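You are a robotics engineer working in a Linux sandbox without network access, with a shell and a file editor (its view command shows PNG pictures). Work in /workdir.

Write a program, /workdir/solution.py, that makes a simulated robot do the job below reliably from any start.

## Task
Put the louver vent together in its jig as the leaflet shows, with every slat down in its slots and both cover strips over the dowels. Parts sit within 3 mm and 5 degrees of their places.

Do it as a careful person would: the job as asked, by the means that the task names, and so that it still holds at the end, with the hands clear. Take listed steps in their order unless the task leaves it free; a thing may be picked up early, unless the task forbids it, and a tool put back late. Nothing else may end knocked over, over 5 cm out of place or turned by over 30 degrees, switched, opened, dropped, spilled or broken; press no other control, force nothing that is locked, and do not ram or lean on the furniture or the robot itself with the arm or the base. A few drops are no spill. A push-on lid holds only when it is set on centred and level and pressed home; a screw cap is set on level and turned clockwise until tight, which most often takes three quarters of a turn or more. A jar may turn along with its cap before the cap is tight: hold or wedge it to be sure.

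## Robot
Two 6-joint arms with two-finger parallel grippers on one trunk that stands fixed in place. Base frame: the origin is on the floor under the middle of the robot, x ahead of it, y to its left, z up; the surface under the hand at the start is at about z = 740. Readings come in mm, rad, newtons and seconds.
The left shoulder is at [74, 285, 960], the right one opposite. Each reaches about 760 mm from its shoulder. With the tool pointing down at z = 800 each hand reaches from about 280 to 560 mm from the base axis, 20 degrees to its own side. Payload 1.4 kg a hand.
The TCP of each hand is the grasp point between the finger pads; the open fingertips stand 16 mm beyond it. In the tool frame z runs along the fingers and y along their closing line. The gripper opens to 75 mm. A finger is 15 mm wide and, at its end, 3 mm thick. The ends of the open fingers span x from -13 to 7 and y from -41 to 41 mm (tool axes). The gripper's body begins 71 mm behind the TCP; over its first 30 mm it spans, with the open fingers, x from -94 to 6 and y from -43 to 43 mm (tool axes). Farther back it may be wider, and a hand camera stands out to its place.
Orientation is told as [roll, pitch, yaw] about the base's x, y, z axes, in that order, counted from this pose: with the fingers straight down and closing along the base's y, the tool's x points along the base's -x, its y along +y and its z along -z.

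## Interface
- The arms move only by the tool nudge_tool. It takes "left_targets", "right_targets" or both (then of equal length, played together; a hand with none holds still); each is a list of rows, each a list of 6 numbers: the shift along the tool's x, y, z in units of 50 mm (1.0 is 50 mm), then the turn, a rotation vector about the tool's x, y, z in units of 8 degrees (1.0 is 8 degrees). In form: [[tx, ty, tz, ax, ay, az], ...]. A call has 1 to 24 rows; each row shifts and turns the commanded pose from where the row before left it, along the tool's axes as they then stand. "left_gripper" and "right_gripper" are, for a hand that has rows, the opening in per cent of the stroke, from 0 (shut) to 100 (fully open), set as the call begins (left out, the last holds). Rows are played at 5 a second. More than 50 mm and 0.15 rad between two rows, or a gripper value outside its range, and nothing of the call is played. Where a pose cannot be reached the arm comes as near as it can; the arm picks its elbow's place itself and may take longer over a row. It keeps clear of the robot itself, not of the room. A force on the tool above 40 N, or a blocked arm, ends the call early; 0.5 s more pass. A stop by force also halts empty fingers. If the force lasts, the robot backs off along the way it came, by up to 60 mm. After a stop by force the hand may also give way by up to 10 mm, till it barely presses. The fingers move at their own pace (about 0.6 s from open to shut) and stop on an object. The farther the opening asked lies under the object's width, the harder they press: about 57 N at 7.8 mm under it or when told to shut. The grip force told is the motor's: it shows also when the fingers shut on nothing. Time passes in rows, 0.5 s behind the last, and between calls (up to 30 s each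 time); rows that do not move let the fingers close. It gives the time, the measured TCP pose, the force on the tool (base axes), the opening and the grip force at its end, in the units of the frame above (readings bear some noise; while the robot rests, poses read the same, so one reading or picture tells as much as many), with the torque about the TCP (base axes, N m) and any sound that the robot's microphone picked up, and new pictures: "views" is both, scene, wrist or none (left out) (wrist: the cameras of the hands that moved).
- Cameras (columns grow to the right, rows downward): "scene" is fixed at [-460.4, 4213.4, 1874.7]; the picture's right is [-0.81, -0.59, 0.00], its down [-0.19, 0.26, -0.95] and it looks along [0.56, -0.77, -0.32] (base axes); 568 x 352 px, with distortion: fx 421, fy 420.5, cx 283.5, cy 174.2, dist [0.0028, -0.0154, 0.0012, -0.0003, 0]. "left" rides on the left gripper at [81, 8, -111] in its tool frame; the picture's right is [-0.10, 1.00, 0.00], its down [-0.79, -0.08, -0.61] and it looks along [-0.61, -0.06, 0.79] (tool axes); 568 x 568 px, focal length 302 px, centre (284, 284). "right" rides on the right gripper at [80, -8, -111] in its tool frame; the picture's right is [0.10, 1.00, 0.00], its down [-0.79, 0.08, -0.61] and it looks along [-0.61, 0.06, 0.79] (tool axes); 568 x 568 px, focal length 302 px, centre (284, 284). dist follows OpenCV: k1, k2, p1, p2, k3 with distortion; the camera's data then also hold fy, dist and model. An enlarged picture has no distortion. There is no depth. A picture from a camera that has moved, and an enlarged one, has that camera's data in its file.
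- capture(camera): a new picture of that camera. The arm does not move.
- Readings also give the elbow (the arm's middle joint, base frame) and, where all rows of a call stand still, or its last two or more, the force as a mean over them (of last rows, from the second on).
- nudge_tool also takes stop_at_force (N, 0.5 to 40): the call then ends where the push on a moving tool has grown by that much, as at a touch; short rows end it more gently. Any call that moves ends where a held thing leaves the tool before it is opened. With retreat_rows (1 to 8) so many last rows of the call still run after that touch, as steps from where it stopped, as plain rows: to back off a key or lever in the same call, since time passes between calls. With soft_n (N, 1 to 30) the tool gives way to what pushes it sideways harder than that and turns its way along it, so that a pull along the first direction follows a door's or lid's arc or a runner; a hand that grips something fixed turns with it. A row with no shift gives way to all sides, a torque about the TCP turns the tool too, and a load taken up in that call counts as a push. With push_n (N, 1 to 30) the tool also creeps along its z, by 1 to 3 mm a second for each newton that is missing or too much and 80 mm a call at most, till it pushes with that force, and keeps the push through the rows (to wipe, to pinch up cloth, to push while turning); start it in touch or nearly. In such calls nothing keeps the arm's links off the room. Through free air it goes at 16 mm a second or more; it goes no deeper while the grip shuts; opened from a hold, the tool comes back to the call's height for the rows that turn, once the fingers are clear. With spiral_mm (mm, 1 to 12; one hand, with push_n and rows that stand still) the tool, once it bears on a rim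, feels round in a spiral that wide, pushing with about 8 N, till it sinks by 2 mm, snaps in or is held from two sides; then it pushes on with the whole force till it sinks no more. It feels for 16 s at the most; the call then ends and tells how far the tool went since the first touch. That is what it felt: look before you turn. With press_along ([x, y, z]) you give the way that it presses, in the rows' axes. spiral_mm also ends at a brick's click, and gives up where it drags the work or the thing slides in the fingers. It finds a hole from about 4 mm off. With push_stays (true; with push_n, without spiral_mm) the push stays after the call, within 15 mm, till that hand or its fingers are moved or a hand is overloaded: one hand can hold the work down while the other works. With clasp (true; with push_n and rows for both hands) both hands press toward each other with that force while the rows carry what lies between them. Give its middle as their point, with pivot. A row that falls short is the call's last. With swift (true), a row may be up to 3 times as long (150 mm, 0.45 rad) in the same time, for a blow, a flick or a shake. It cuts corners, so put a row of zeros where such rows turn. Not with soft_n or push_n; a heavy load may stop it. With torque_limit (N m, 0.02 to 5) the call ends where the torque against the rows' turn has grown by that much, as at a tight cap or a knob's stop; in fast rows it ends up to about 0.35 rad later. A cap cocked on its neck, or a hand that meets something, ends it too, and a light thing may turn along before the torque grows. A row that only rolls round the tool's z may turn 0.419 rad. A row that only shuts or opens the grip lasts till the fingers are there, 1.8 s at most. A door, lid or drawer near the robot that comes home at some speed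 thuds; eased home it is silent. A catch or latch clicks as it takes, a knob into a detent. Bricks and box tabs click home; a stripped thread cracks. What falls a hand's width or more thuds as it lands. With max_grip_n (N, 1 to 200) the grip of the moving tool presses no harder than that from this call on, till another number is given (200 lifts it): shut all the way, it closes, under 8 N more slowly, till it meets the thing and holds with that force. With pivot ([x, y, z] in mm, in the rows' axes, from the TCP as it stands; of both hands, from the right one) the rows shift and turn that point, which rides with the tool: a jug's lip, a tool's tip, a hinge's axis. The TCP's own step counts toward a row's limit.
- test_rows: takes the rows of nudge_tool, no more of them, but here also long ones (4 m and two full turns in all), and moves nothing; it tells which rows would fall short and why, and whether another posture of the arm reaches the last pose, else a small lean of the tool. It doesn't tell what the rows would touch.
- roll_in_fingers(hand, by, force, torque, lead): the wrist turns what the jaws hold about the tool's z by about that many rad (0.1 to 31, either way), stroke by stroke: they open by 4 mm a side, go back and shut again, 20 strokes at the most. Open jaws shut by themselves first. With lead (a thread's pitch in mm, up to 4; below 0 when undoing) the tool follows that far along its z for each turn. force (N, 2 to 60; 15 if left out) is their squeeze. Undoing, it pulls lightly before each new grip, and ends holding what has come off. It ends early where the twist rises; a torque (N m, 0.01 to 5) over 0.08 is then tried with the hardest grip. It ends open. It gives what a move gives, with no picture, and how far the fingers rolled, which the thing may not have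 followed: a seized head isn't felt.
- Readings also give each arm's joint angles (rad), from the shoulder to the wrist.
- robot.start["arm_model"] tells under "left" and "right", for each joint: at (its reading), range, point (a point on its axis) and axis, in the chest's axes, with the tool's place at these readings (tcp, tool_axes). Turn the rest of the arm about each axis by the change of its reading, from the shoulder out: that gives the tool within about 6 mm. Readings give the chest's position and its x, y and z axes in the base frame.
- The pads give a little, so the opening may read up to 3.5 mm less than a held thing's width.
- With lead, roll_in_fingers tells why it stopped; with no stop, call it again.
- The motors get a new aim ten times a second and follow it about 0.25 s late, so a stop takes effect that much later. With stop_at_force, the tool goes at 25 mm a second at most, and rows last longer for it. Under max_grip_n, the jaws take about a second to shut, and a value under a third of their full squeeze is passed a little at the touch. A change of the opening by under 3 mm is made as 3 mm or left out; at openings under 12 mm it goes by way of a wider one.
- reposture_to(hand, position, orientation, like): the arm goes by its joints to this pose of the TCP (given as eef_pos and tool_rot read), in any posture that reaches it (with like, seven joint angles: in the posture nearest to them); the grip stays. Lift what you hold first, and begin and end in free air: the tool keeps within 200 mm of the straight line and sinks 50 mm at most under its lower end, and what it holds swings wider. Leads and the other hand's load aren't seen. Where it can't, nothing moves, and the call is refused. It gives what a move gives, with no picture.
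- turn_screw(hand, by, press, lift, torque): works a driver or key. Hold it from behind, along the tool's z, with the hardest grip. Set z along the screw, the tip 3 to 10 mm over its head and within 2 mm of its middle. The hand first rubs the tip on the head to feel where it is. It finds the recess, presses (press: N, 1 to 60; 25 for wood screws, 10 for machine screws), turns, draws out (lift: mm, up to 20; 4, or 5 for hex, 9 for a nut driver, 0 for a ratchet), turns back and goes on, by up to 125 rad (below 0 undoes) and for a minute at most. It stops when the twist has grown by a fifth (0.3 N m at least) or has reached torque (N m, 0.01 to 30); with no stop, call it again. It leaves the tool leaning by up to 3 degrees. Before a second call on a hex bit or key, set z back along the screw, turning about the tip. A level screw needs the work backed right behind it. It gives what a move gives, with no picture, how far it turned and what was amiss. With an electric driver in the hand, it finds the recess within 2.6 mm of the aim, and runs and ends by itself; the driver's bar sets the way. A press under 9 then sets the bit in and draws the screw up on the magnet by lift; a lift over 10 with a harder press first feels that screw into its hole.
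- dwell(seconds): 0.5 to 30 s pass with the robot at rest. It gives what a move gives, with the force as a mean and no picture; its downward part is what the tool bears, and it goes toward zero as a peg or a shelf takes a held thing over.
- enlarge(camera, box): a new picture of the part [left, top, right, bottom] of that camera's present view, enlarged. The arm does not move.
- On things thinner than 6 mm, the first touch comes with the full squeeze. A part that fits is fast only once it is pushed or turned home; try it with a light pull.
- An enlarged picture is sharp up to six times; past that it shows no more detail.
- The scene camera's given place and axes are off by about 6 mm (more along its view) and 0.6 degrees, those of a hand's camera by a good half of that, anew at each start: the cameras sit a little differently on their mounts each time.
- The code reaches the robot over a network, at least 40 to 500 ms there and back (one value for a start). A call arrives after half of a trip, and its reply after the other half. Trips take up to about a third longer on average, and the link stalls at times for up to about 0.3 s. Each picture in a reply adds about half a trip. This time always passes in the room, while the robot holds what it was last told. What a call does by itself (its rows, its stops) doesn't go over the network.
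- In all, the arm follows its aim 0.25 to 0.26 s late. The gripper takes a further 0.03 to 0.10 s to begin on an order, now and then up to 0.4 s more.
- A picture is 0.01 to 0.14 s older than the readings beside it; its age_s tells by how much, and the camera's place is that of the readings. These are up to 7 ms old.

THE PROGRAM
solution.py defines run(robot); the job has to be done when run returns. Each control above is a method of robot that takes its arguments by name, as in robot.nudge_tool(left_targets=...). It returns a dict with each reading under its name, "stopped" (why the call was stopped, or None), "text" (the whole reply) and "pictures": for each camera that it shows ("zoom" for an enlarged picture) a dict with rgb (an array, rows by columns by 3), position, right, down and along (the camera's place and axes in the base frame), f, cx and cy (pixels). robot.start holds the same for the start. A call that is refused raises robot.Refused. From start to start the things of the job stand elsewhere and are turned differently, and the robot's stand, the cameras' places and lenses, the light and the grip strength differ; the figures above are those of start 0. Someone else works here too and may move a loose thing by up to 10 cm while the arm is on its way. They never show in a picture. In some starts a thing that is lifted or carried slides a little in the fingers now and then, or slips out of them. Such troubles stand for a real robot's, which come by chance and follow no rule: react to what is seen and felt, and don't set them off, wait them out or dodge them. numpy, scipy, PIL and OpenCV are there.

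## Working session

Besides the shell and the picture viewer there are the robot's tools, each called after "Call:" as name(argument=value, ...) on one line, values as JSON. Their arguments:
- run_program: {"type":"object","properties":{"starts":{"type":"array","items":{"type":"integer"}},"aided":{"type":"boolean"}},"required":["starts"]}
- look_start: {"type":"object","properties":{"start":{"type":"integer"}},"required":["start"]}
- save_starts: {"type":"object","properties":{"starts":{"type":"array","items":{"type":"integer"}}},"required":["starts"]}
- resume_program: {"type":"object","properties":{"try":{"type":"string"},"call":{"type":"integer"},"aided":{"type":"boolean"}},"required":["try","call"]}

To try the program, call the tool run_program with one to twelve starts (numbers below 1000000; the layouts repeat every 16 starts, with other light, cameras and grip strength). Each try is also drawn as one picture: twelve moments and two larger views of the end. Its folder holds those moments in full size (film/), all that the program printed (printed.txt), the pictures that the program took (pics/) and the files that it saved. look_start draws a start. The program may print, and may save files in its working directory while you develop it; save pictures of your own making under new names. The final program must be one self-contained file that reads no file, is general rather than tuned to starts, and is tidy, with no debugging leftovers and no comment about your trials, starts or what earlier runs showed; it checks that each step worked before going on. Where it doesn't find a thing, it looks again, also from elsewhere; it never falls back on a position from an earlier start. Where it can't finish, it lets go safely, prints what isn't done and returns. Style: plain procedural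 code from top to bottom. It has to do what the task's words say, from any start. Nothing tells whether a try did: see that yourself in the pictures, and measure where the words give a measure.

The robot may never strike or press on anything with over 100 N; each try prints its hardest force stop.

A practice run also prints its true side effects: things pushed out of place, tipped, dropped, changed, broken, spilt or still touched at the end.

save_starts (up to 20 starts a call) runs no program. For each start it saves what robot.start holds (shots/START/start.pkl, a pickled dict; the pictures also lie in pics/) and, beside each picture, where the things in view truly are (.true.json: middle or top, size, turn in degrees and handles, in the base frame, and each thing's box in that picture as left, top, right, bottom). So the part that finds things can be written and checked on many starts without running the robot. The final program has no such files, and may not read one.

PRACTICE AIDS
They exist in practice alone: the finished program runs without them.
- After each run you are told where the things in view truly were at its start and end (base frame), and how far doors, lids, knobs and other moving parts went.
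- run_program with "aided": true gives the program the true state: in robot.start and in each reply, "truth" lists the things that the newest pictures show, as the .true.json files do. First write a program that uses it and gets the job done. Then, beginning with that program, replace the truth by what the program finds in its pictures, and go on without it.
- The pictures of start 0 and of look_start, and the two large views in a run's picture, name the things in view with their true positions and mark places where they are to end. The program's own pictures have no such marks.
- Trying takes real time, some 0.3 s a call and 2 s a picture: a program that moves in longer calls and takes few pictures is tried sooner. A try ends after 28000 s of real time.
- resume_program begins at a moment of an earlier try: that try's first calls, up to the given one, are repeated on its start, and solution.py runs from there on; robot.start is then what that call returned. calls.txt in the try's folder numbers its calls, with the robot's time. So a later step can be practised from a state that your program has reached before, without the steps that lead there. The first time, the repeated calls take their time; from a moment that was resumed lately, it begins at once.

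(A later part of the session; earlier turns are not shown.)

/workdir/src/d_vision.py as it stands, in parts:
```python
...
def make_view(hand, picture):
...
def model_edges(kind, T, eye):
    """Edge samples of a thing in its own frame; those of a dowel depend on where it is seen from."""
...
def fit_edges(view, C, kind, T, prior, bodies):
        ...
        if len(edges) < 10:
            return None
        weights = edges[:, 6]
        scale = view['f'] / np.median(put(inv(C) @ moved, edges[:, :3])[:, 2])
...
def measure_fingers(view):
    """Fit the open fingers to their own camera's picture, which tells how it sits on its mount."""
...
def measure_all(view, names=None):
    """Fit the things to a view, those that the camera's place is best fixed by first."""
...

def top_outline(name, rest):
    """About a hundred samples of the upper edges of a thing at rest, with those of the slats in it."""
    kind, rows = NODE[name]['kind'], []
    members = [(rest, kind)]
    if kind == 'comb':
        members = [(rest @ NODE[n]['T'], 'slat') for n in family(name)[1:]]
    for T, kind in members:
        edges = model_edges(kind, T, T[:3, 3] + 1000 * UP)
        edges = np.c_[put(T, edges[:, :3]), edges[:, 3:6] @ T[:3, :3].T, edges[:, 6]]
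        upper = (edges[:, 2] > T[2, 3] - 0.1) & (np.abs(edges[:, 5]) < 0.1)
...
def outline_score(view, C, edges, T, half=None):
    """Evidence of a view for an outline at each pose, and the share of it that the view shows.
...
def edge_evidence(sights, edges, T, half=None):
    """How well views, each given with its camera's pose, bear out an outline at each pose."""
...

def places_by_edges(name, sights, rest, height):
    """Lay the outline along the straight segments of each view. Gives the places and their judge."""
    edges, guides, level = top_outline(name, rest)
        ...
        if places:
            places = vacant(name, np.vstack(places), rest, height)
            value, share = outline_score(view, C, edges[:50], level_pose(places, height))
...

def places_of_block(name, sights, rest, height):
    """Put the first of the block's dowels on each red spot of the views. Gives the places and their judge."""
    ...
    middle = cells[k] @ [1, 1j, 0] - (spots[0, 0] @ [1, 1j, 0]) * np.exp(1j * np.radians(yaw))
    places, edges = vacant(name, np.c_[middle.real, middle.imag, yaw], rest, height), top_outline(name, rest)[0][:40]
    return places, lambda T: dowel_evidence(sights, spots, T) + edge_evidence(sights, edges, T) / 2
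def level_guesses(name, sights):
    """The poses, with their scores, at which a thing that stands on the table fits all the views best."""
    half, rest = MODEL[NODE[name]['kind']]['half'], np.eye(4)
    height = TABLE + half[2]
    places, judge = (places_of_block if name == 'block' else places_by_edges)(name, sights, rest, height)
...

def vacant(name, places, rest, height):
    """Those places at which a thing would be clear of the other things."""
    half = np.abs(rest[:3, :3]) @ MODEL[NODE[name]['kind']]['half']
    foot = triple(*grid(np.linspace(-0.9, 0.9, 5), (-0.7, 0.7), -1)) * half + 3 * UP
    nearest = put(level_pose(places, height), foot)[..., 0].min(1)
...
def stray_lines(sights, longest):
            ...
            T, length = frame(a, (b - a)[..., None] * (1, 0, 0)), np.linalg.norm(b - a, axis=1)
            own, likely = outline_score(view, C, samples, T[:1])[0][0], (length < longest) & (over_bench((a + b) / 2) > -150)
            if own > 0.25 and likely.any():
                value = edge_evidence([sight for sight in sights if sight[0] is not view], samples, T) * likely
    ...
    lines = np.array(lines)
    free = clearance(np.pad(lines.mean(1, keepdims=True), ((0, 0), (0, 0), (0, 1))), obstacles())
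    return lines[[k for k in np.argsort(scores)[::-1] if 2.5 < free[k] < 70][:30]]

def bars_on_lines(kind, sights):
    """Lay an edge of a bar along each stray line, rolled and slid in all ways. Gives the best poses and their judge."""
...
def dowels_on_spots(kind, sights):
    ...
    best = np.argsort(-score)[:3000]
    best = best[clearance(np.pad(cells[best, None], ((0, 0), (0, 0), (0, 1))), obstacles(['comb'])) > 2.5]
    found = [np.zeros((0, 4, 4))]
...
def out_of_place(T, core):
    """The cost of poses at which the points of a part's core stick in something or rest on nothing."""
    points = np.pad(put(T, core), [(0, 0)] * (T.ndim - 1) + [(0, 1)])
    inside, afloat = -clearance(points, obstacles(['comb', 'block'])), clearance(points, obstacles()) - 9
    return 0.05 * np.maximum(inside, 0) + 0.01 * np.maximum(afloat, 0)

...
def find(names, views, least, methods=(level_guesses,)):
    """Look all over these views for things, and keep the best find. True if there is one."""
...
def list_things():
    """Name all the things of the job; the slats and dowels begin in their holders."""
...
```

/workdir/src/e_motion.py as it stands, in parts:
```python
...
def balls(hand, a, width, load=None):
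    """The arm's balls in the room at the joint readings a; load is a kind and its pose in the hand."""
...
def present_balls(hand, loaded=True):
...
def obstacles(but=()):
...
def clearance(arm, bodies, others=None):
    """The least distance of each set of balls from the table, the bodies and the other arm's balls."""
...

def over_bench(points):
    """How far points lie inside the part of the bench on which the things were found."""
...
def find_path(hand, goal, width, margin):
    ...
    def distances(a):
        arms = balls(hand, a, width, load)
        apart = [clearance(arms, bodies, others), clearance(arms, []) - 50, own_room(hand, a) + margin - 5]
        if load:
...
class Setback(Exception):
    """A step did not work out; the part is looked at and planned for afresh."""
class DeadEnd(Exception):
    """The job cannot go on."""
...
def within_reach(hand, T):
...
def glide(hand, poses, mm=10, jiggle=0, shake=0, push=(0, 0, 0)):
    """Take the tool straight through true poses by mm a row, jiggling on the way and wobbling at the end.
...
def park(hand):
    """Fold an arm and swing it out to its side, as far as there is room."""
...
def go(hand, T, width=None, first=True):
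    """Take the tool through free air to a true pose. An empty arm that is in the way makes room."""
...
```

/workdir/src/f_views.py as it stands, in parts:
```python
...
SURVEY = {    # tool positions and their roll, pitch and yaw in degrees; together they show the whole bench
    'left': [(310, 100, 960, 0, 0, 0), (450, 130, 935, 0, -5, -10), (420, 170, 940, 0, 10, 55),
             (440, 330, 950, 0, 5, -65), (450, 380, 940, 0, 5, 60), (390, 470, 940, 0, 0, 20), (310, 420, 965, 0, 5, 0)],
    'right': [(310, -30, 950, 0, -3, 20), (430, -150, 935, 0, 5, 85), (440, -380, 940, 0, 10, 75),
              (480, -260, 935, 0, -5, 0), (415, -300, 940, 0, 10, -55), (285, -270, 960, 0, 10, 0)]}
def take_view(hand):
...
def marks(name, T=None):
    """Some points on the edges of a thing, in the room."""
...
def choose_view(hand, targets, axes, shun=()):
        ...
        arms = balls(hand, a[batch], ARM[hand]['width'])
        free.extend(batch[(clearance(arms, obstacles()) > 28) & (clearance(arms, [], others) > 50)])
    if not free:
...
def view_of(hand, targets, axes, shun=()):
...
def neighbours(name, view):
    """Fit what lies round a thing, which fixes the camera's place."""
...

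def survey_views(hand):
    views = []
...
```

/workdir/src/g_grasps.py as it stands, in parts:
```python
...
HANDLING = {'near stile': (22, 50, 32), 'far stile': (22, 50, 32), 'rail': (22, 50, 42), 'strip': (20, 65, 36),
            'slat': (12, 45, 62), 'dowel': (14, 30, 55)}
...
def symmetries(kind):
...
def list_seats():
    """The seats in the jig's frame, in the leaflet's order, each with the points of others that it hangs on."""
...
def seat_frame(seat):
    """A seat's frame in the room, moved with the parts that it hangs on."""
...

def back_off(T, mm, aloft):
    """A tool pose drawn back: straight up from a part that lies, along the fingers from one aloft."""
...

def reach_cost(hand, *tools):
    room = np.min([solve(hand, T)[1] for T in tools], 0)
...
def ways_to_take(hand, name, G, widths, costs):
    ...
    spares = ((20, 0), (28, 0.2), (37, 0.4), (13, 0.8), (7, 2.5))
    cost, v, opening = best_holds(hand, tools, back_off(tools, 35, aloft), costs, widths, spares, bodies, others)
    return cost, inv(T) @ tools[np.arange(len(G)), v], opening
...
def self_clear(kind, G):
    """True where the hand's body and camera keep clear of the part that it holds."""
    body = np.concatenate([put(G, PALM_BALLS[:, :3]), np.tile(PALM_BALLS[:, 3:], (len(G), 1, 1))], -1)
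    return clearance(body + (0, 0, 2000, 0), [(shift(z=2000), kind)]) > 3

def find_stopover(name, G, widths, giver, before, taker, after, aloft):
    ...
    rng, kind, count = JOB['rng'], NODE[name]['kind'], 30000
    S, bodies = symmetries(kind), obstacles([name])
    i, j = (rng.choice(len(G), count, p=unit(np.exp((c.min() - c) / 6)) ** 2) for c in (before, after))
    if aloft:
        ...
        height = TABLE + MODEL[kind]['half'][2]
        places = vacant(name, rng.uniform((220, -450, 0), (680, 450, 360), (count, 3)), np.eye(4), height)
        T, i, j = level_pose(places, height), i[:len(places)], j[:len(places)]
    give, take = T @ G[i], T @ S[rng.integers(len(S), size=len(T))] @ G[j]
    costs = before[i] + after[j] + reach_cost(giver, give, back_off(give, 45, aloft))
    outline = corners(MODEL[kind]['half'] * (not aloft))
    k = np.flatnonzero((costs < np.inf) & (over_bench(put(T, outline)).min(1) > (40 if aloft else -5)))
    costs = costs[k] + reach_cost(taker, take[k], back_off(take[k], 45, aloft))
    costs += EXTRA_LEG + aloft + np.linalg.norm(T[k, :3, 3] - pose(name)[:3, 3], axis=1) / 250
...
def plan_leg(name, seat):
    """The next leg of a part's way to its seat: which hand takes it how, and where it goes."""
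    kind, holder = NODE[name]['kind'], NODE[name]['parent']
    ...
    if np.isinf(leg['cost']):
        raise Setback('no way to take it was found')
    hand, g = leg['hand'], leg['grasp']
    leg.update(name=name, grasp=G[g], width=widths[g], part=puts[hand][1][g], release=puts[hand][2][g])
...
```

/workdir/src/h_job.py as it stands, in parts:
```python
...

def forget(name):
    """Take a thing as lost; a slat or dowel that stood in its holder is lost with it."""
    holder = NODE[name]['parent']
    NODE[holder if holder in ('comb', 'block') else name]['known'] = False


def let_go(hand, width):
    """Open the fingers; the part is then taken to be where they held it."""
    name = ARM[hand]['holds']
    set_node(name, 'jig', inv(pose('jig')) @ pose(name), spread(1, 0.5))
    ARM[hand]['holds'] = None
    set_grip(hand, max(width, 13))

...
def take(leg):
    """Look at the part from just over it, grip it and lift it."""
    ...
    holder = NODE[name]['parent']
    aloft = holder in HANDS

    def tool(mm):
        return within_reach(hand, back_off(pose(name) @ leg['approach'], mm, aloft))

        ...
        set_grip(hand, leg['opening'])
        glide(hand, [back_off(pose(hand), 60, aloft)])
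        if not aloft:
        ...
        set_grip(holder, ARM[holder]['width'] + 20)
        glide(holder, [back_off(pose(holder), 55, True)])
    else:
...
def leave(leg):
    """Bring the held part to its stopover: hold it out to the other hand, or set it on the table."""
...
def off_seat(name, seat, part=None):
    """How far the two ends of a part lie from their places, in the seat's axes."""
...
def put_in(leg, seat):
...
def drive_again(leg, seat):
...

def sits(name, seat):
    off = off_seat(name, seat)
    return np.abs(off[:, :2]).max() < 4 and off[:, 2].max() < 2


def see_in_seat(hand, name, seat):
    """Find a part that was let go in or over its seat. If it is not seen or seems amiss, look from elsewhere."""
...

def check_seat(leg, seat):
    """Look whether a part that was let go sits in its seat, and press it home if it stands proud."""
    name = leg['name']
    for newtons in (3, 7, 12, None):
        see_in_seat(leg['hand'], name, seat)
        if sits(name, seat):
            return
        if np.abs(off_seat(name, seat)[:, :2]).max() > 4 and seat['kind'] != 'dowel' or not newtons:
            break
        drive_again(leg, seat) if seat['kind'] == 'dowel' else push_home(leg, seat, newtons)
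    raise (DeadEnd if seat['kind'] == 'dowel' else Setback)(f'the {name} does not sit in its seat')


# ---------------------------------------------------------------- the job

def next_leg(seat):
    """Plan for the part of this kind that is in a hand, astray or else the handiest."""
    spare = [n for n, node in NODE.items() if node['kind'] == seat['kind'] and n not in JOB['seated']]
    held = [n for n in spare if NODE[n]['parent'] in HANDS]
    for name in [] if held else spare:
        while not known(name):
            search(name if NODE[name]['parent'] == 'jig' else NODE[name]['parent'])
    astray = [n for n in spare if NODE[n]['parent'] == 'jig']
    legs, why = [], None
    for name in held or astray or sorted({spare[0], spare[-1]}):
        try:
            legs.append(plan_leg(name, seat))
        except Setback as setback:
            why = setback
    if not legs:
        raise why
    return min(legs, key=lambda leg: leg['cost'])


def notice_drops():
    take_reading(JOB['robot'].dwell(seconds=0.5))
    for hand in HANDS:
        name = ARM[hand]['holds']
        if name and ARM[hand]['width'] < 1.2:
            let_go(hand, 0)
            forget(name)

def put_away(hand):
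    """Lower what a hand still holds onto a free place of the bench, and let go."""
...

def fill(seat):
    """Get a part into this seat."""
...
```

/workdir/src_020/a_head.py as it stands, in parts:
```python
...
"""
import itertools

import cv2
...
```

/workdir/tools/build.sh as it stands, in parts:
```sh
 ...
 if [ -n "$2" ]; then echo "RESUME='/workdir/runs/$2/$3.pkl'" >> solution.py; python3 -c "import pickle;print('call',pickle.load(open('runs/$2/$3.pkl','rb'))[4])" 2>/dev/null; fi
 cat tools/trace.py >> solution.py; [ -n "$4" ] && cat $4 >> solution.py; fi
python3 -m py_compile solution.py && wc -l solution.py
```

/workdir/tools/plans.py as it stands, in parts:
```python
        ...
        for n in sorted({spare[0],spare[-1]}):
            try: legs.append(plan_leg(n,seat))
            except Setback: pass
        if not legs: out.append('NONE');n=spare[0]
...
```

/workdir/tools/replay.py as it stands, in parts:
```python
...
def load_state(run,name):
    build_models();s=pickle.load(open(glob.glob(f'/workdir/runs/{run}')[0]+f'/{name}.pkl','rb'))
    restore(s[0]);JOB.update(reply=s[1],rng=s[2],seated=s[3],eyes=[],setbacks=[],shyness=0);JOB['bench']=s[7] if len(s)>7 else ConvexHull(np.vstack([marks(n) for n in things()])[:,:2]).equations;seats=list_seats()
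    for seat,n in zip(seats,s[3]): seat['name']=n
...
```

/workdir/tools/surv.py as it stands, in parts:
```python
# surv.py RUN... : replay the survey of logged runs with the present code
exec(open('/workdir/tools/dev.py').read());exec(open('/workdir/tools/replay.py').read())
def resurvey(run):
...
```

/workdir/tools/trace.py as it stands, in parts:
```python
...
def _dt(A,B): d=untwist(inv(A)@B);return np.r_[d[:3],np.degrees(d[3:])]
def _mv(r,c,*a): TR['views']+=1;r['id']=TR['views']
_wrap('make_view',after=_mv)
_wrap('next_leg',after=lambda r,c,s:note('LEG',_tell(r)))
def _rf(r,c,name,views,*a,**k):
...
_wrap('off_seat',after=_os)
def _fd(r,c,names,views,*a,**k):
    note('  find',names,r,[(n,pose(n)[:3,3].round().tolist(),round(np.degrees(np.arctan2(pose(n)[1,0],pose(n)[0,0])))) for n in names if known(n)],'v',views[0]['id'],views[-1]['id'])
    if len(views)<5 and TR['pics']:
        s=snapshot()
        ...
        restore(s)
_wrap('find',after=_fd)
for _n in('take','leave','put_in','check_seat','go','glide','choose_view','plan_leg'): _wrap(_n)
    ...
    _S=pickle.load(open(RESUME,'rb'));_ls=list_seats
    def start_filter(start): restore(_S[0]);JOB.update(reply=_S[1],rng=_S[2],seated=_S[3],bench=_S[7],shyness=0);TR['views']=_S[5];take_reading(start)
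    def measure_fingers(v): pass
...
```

View /workdir/view/a.jpg

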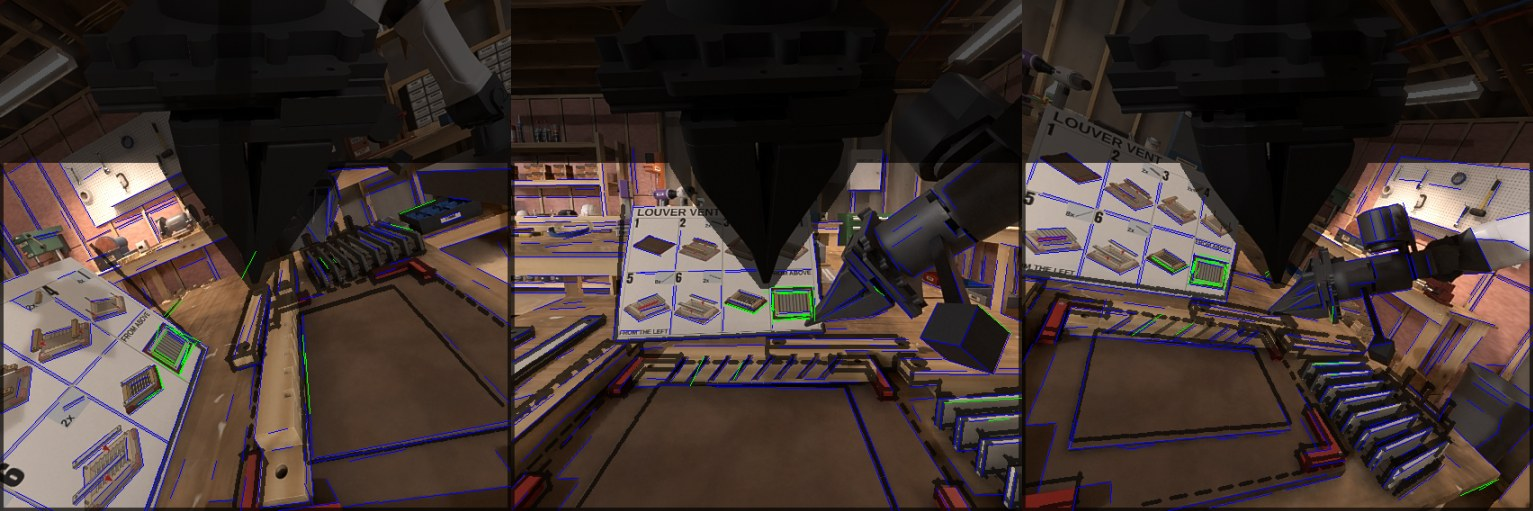

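```bash
cd /workdir && python3 - <<'E'
exec(open('/workdir/tools/ed.py').read())
import re
edit('src/d_vision.py',
(("    free = clearance(np.pad(lines.mean","def bars_on_lines"),
'''    middles = lines.mean(1, keepdims=True)
    free = point_clearance(middles, obstacles())
    free[point_clearance(middles, [body for body in obstacles() if body[1] == 'leaflet'], -np.inf) < 25] = 0
    return lines[[k for k in np.argsort(scores)[::-1] if 2.5 < free[k] < 70][:30]]


'''.replace("point_clearance(middles, [body for body in obstacles() if body[1] == 'leaflet'], -np.inf) < 25","point_clearance(middles + 30 * UP, [body for body in obstacles() if body[1] == 'leaflet']) < 30")),
("clearance(np.pad(cells[best, None], ((0, 0), (0, 0), (0, 1))), obstacles(['comb']))","point_clearance(cells[best, None], obstacles(['comb']))"),
('''    points = np.pad(put(T, core), [(0, 0)] * (T.ndim - 1) + [(0, 1)])
    inside, afloat = -clearance(points, obstacles(['comb', 'block'])), clearance(points, obstacles()) - 9
''','''    points = put(T, core)
    inside, afloat = -point_clearance(points, obstacles(['comb', 'block'])), point_clearance(points, obstacles()) - 9
'''),
("            own, likely = outline_score(view, C, samples, T[:1])[0][0], (length < longest) & (over_bench((a + b) / 2) > -150)\n            if own > 0.25 and likely.any():",
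 "            own, likely = edge_evidence([(view, C)], samples, T[:1])[0], (length < longest) & (over_bench((a + b) / 2) > -150)\n            if own > 0.2 and likely.any():"),
# no rest turn any more
('''def top_outline(name, rest):
    """About a hundred samples of the upper edges of a thing at rest, with those of the slats in it."""
    kind, rows = NODE[name]['kind'], []
    members = [(rest, kind)]
    if kind == 'comb':
        members = [(rest @ NODE[n]['T'], 'slat') for n in family(name)[1:]]
    for T, kind in members:
        edges = model_edges(kind, T, T[:3, 3] + 1000 * UP)
''','''def top_outline(name):
    """About a hundred samples of the upper edges of a thing, or of the slats in it."""
    rows, members = [], [(np.eye(4), NODE[name]['kind'])]
    if name == 'comb':
        members = [(NODE[n]['T'], 'slat') for n in family(name)[1:]]
    for T, kind in members:
        edges = MODEL[kind]['edges']
'''),
("def places_by_edges(name, sights, rest, height)","def places_by_edges(name, sights, height)"),
("top_outline(name, rest)\n","top_outline(name)\n"),
("vacant(name, np.vstack(places), rest, height)","vacant(name, np.vstack(places), height)"),
("def places_of_block(name, sights, rest, height)","def places_of_block(name, sights, height)"),
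("yaw], rest, height), top_outline(name, rest)[0][:40]","yaw], height), top_outline(name)[0][:40]"),
("    half, rest = MODEL[NODE[name]['kind']]['half'], np.eye(4)\n","    half = MODEL[NODE[name]['kind']]['half']\n"),
("(name, sights, rest, height)\n    if not len(places)","(name, sights, height)\n    if not len(places)"),
("def vacant(name, places, rest, height)","def vacant(name, places, height)"),
("    half = np.abs(rest[:3, :3]) @ MODEL[NODE[name]['kind']]['half']\n","    half = MODEL[NODE[name]['kind']]['half']\n"))
edit('src/e_motion.py',
("def over_bench",'''def point_clearance(points, bodies):
    return clearance(np.concatenate([points, 0 * points[..., :1]], -1), bodies)


def headroom():
    """How high an arm keeps over the table on its way; higher while a thing may lie anywhere."""
    return 50 if all(known(name) for name in NODE) else 85


def over_bench'''),
("clearance(arms, []) - 50,","clearance(arms, []) - headroom(),"))
edit('src/f_views.py',
("(clearance(arms, [], others) > 50)])","(clearance(arms, [], others) > 35)\n                          & (clearance(arms, []) > headroom())])"),
(("def survey_views",None),
'''def survey_views(hand, stray=0):
    """Views from the survey's poses, or from poses that stray from them. One that is not free is left out."""
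    views = []
    for x, y, z, *turns in SURVEY[hand]:
        T = frame((x, y, z), Rotation.from_euler('xyz', turns, degrees=True).as_matrix()) @ spin(y=180)
        T = within_reach(hand, T @ twist(stray * JOB['rng'].uniform(-1, 1, 6) * spread((35, 35, 10), (8, 8, 20))))
        if clearance(balls(hand, solve(hand, T)[0], STROKE), obstacles()) > 25:
            with contextlib.suppress(Setback):
                go(hand, T, 0)
                views.append(take_view(hand))
    return views


def outline_bench():
    JOB['bench'] = ConvexHull(np.vstack([marks(name) for name in things()])[:, :2]).equations


def survey():
    """Look over the whole bench with both hands and find the things; look again for any that is missing."""
    views = {hand: survey_views(hand) for hand in HANDS}
    for hand in HANDS:
        if not any(map(sight_jig, views[hand])):
            take_reading(JOB['robot'].dwell(seconds=0.5))
            views[hand] = survey_views(hand, 1)
            if not any(map(sight_jig, views[hand])):
                raise DeadEnd('the jig was not found')
    views = views['left'] + views['right']
    for view in views:
        measure_all(view)
    list_things()
    stiles = ['near stile', 'far stile']
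    wanted = (['comb'], stiles, stiles, ['strip 1'], ['strip 2'], ['rail 1'], ['rail 2'], ['block'], ['leaflet'])
    for again in (False, True, True):
        if again and not all(known(name) for name in NODE):
            take_reading(JOB['robot'].dwell(seconds=0.5))
            for view in [view for hand in HANDS for view in survey_views(hand, 1)]:
                neighbours(None, view)
                views.append(view)
        for names in wanted:
            find([name for name in names if not known(name)], views, 0.35)
    outline_bench()
    take_reading(JOB['robot'].dwell(seconds=0.5))


def search(name):
    """Look for a lost thing round its last place, from several sides, and then all over the bench."""
    kind, last, views, eyes = NODE[name]['kind'], pose(name)[:3, 3], [], []
    area = triple(*grid(*np.linspace(-1, 1, 5)[None].repeat(2, 0), 0)) * (MODEL[kind]['half'][0] / 2 + 90)
    area = area + (*last[:2], TABLE + 50)
    hands = sorted((h for h in HANDS if not ARM[h]['holds']), key=lambda h: np.linalg.norm(ARM[h]['base'] - last))
    methods = [level_guesses] * (kind not in ('slat', 'dowel')) + [fallen_guesses] * (kind in HANDLING)
    for count, least in enumerate((None, 0.62, 0.55, 0.5, 0.42)):
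        if count < 4:
            hand = hands[-(count == 3)]
            fresh = [view_of(hand, [area], np.eye(3)[:2], eyes)]
            eyes.append(pose(hand + ' camera')[:3, 3])
        else:
            fresh = [view for hand in hands for view in survey_views(hand, 1)]
        for view in fresh:
            neighbours(name, view)
        views += fresh
        found = least and find([name], views, least, methods)
        take_reading(JOB['robot'].dwell(seconds=0.5))
        if found:
            return outline_bench()
    raise DeadEnd(f'the {name} was not found')
'''))
edit('src/a_head.py',("import itertools\n","import contextlib\nimport itertools\n"))
edit('src/g_grasps.py',
(("def back_off","def reach_cost"),
'''def way_out(name):
    """The way in which a part is lifted: up, or a standing slat along its slots. None for a part in a hand."""
    z = pose(name)[:3, 2]
    if NODE[name]['parent'] in HANDS:
        return None
    return z * np.sign(z[2]) if NODE[name]['kind'] == 'slat' and abs(z[2]) > 0.6 else UP


def back_off(T, mm, way=UP):
    """A tool pose drawn back along a way in the room or, with None, along the fingers."""
    return T @ shift(z=-mm) if way is None else frame(mm * way) @ T


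'''),
("back_off(tools, 35, aloft)","back_off(tools, 35, way_out(name))"),
("    S, bodies = symmetries(kind), obstacles([name])\n","    S, bodies, way = symmetries(kind), obstacles([name]), None if aloft else UP\n"),
("back_off(give, 45, aloft)","back_off(give, 45, way)"),("back_off(take[k], 45, aloft)","back_off(take[k], 45, way)"),
("(680, 450, 360), (count, 3)), np.eye(4), height)","(680, 450, 360), (count, 3)), height)"),
('''    body = np.concatenate([put(G, PALM_BALLS[:, :3]), np.tile(PALM_BALLS[:, 3:], (len(G), 1, 1))], -1)
''','''    body = np.concatenate([put(G, PALM_BALLS[:, :3]), np.tile(PALM_BALLS[:, 3:], (len(G), 1, 1))], -1)
'''))
s=open('src/h_job.py').read()
s=re.sub(r"back_off\(([^()]*(?:\([^()]*\))?[^()]*), False\)",r"back_off(\1)",s)
open('src/h_job.py','w').write(s)
edit('src/h_job.py',
("    aloft = holder in HANDS\n\n    def tool(mm):\n        return within_reach(hand, back_off(pose(name) @ leg['approach'], mm, aloft))",
 "    aloft, way = holder in HANDS, way_out(name)\n\n    def tool(mm):\n        return within_reach(hand, back_off(pose(name) @ leg['approach'], mm, way))"),
("back_off(pose(hand), 60, aloft)","back_off(pose(hand), 60, way)"),
("back_off(pose(holder), 55, True)","back_off(pose(holder), 55, None)"),
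("back_off(start, 28)","back_off(start, 28, way)"),("back_off(start, 70)","back_off(start, 70, way)"),
(("def forget","def let_go"),
'''def forget(name):
    """Take a thing as lost. A slat or dowel in its holder is at first taken to have been moved with that."""
    holder = NODE[name]['parent']
    if holder in ('comb', 'block') and JOB['missed'].count(name) < 2:
        NODE[holder]['known'] = False
        JOB['missed'].append(name)
    else:
        set_node(name, 'jig', inv(pose('jig')) @ pose(name), spread(1, 0.5))
        NODE[name]['known'] = False


'''),
(("def sits","def see_in_seat"),
'''def sits(name, seat):
    off, ends = off_seat(name, seat), seat_frame(seat) @ seat['fit'] @ symmetries(seat['kind'])
    return np.abs(off[:, :2]).max() < 4 and off[:, 2].max() < 2 and min(gap(T, pose(name))[1] for T in ends) < 15


'''),
("    forget(name)\n    raise Setback(f'the {name} was not seen in its seat')\n","    forget(name)\n    search(name)\n"),
(("def check_seat","def put_away"),
'''def check_seat(leg, seat):
    """Look whether a part that was let go sits in its seat, and press it home if it stands proud."""
    name, dowel = leg['name'], seat['kind'] == 'dowel'
    for newtons in (3, 7, 12, None):
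        see_in_seat(leg['hand'], name, seat)
        if sits(name, seat):
            return
        beside = np.abs(off_seat(name, seat)[:, :2]).max(1)
        if (beside.min() if dowel else beside.max()) > 4:
            raise Setback(f'the {name} lies beside its seat')
        if newtons and dowel:
            drive_again(leg, seat)
        elif newtons:
            push_home(leg, seat, newtons)
    raise (DeadEnd if dowel else Setback)(f'the {name} does not go down into its seat')


# ---------------------------------------------------------------- the job

def spare_parts(kind):
    """The parts to choose from: one that is in a hand, those astray, or else the outer ones in their holder."""
    spare = [n for n, node in NODE.items() if node['kind'] == kind and n not in JOB['seated']]
    held = [n for n in spare if NODE[n]['parent'] in HANDS]
    for name in [] if held else spare:
        while not known(name):
            search(name if NODE[name]['parent'] == 'jig' else NODE[name]['parent'])
    return held or [n for n in spare if NODE[n]['parent'] == 'jig'] or sorted({spare[0], spare[-1]})


def next_leg(names, seat):
    legs = [leg for leg in (plan_leg(name, seat) for name in names) if leg]
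    if not legs:
        raise Setback('no way to take it was found')
    return min(legs, key=lambda leg: leg['cost'])


def notice_drops():
    """If a part has slipped out of the fingers, take it as lost and lift the hand clear of where it may lie."""
    take_reading(JOB['robot'].dwell(seconds=0.5))
    for hand in HANDS:
        name = ARM[hand]['holds']
        if name and ARM[hand]['width'] < 1.2:
            ARM[hand]['holds'] = None
            forget(name)
            low = clearance(present_balls(hand), [])
            glide(hand, [within_reach(hand, back_off(pose(hand), max(headroom() + 20 - low, 0)))])


'''),
(("def fill",None),
'''def advance(seat):
    """Take the next step toward filling a seat. Gives the part once it sits there."""
    notice_drops()
    names = spare_parts(seat['kind'])
    for name in names:
        if NODE[name]['parent'] == 'jig' and sits(name, seat):
            return name
    leg = next_leg(names, seat)
    if 'approach' in leg:
        take(leg)
    elif 'stopover' in leg:
        leave(leg)
    else:
        put_in(leg, seat)
        check_seat(leg, seat)
        return leg['name']
    return None


def fill(seat):
    """Get a part into this seat, planning afresh after each setback."""
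    JOB.update(eyes=[], setbacks=[], missed=[], shyness=0)
    for _ in range(50):
        try:
            seat['name'] = advance(seat)
        except Setback as setback:
            JOB['setbacks'].append(setback)
        if seat['name']:
            JOB['seated'].append(seat['name'])
            return
        if len(JOB['setbacks']) > 15:
            raise DeadEnd(JOB['setbacks'][-1])
    raise DeadEnd('it took too many steps')


def run(robot):
    JOB.update(robot=robot, seated=[])
    build_models()
    start_filter(robot.start)
    seats = list_seats()
    try:
        for hand in HANDS:
            measure_fingers(make_view(hand, robot.start['pictures'][hand]))
        survey()
        for seat in seats:
            fill(seat)
    except (DeadEnd, robot.Refused) as why:
        print(f'Stopped: {why}. Not done:', ', '.join(seat['title'] for seat in seats if not seat['name']) + '.')
    take_reading(robot.dwell(seconds=0.5))
    for hand in sorted(HANDS, key=lambda hand: not ARM[hand]['holds']):
        try:
            notice_drops()
            if ARM[hand]['holds']:
                put_away(hand)
            park(hand)
        except Setback as setback:
            print(f'The {hand} hand was not drawn back: {setback}.')
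'''))
edit('src/g_grasps.py',("        raise Setback('no way to take it was found')\n","        return None\n"),
('''which hand takes it how, and where it goes."""''','''which hand takes it how, and where it goes. None if there is none."""'''))
edit('tools/trace.py',("after=lambda r,c,s:note('LEG'","after=lambda r,c,*s:note('LEG'"),("shyness=0);TR['views']","shyness=0,missed=[]);TR['views']"),
("def _fd(r,c,names,views,*a,**k):\n","def _fd(r,c,names,views,*a,**k):\n    if not names: return\n"),
("_wrap('find',after=_fd)","""def _fb4(names,views,*a):
    if len(a)>1: _dump(f"find{TR['calls']:04d}",(names,[(v['hand'],v['call'],v['reply']) for v in views],a[0]))
_wrap('find',_fb4,_fd)"""),("r['id']=TR['views']","r['id']=TR['views'];r['call']=TR['calls']"))
edit('tools/replay.py',("setbacks=[],shyness=0","setbacks=[],missed=[],shyness=0"))
edit('tools/plans.py',("            try: legs.append(plan_leg(n,seat))\n            except Setback: pass","            legs+=[l for l in [plan_leg(n,seat)] if l]"))
E
grep -n "back_off" src/h_job.py | cut -c1-140
cat > tools/drops.py <<'E'
# development only: lets a carried part fall now and then, to practise the recovery
_play,_DR=play,dict(rng=None,done={})
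def play(hand,commands,width=None,**o):
    import inspect
    _DR['rng']=_DR['rng'] or np.random.default_rng(int(abs(JOB['reply']['left_eef_pos'][0])*1000)+TR['calls']);R=_DR['rng']
    name=ARM[hand]['holds'];st=[f.function for f in inspect.stack(0)[1:6]]
    if name and not _DR['done'].get(name) and len(commands)>5 and ('go' in st or 'take' in st or 'settle' in st) and 'drive_again' not in st:
        if R.random()<DROP[NODE[name]['kind'].split()[-1]]*(1 if 'go' in st else 0.3):
            _DR['done'][name]=1;n=int(R.integers(3,len(commands)));_play(hand,commands[:n],width,**o)
            note('  DROP',name,st[:4],pose(name)[:3,3]);_play(hand,[ARM[hand]['command']]*5,ARM[hand]['width']+14);_play(hand,[ARM[hand]['command']]*6,0);return False
    return _play(hand,commands,width,**o)
DROP=dict(stile=.25,rail=.2,dowel=.15,slat=.18,strip=.4)
E
tools/build.sh None "" "" tools/drops.py; python3 tools/surv.py 020_start96 020_start100 020_start103 019_start5 2>&1 | tail
```

```text
122:        return within_reach(hand, back_off(pose(name) @ leg['approach'], mm, way))
134:        glide(hand, [back_off(pose(hand), 60, way)])
145:        glide(holder, [back_off(pose(holder), 55, None)])
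148:        glide(hand, [back_off(start, 28, way)], 4, jiggle=0.5)
149:        glide(hand, [within_reach(hand, back_off(start, 70, way))])
162:    go(hand, back_off(T, 40))
165:    settle(hand, back_off(T, 20))
166:    glide(hand, [back_off(T, -8)], 3)
168:    glide(hand, [back_off(T, 60)])
276:    go(hand, back_off(T, 50), leg['release'])
277:    settle(hand, back_off(T, 22))
294:    go(hand, back_off(over, 30), 0)
298:    glide(hand, [over, back_off(over, 40)], 6)
367:            glide(hand, [within_reach(hand, back_off(pose(hand), max(headroom() + 20 - low, 0)))])
376:    T = T[reach_cost(hand, T, back_off(T, 60)) < np.inf]
377:    arms = balls(hand, solve(hand, back_off(T, 12))[0], ARM[hand]['width'] + 18, load_of(hand))
379:    go(hand, back_off(T, 50))
380:    glide(hand, [back_off(T, -4)], 4)
382:    glide(hand, [back_off(T, 60)])
2340 solution.py
020_start96 [('jig', [454, 118]), ('leaflet', [803, 158]), ('comb', [402, -190]), ('block', [400, -388]), ('near stile', [465, 344]), ('far stile', [513, 436]), ('rail 1', [707, -290]), ('rail 2', [572, -225]), ('strip 1', [538, 591]), ('strip 2', [465, 500])] 13
020_start100 [('jig', [516, 125]), ('leaflet', [875, 205]), ('comb', [459, -193]), ('block', [438, -335]), ('near stile', [529, 354]), ('far stile', [557, 417]), ('rail 1', [556, -411]), ('rail 2', [718, -83]), ('strip 1', [636, 493]), ('strip 2', [502, 597])] 11
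020_start103 [('jig', [357, 119]), ('leaflet', [720, 205]), ('comb', [306, -207]), ('block', [424, -376]), ('near stile', [399, 337]), ('far stile', [392, 456]), ('rail 1', [507, -153]), ('rail 2', [635, -157]), ('strip 1', [462, 648]), ('strip 2', [407, 550])] 13
019_start5 [('jig', [454, 83]), ('leaflet', [804, 178]), ('comb', [399, -241]), ('block', [435, -424]), ('near stile', [474, 317]), ('far stile', [440, 383]), ('rail 1', [568, -252]), ('rail 2', [620, -54]), ('strip 1', [536, 568]), ('strip 2', [604, 465])] 12
```

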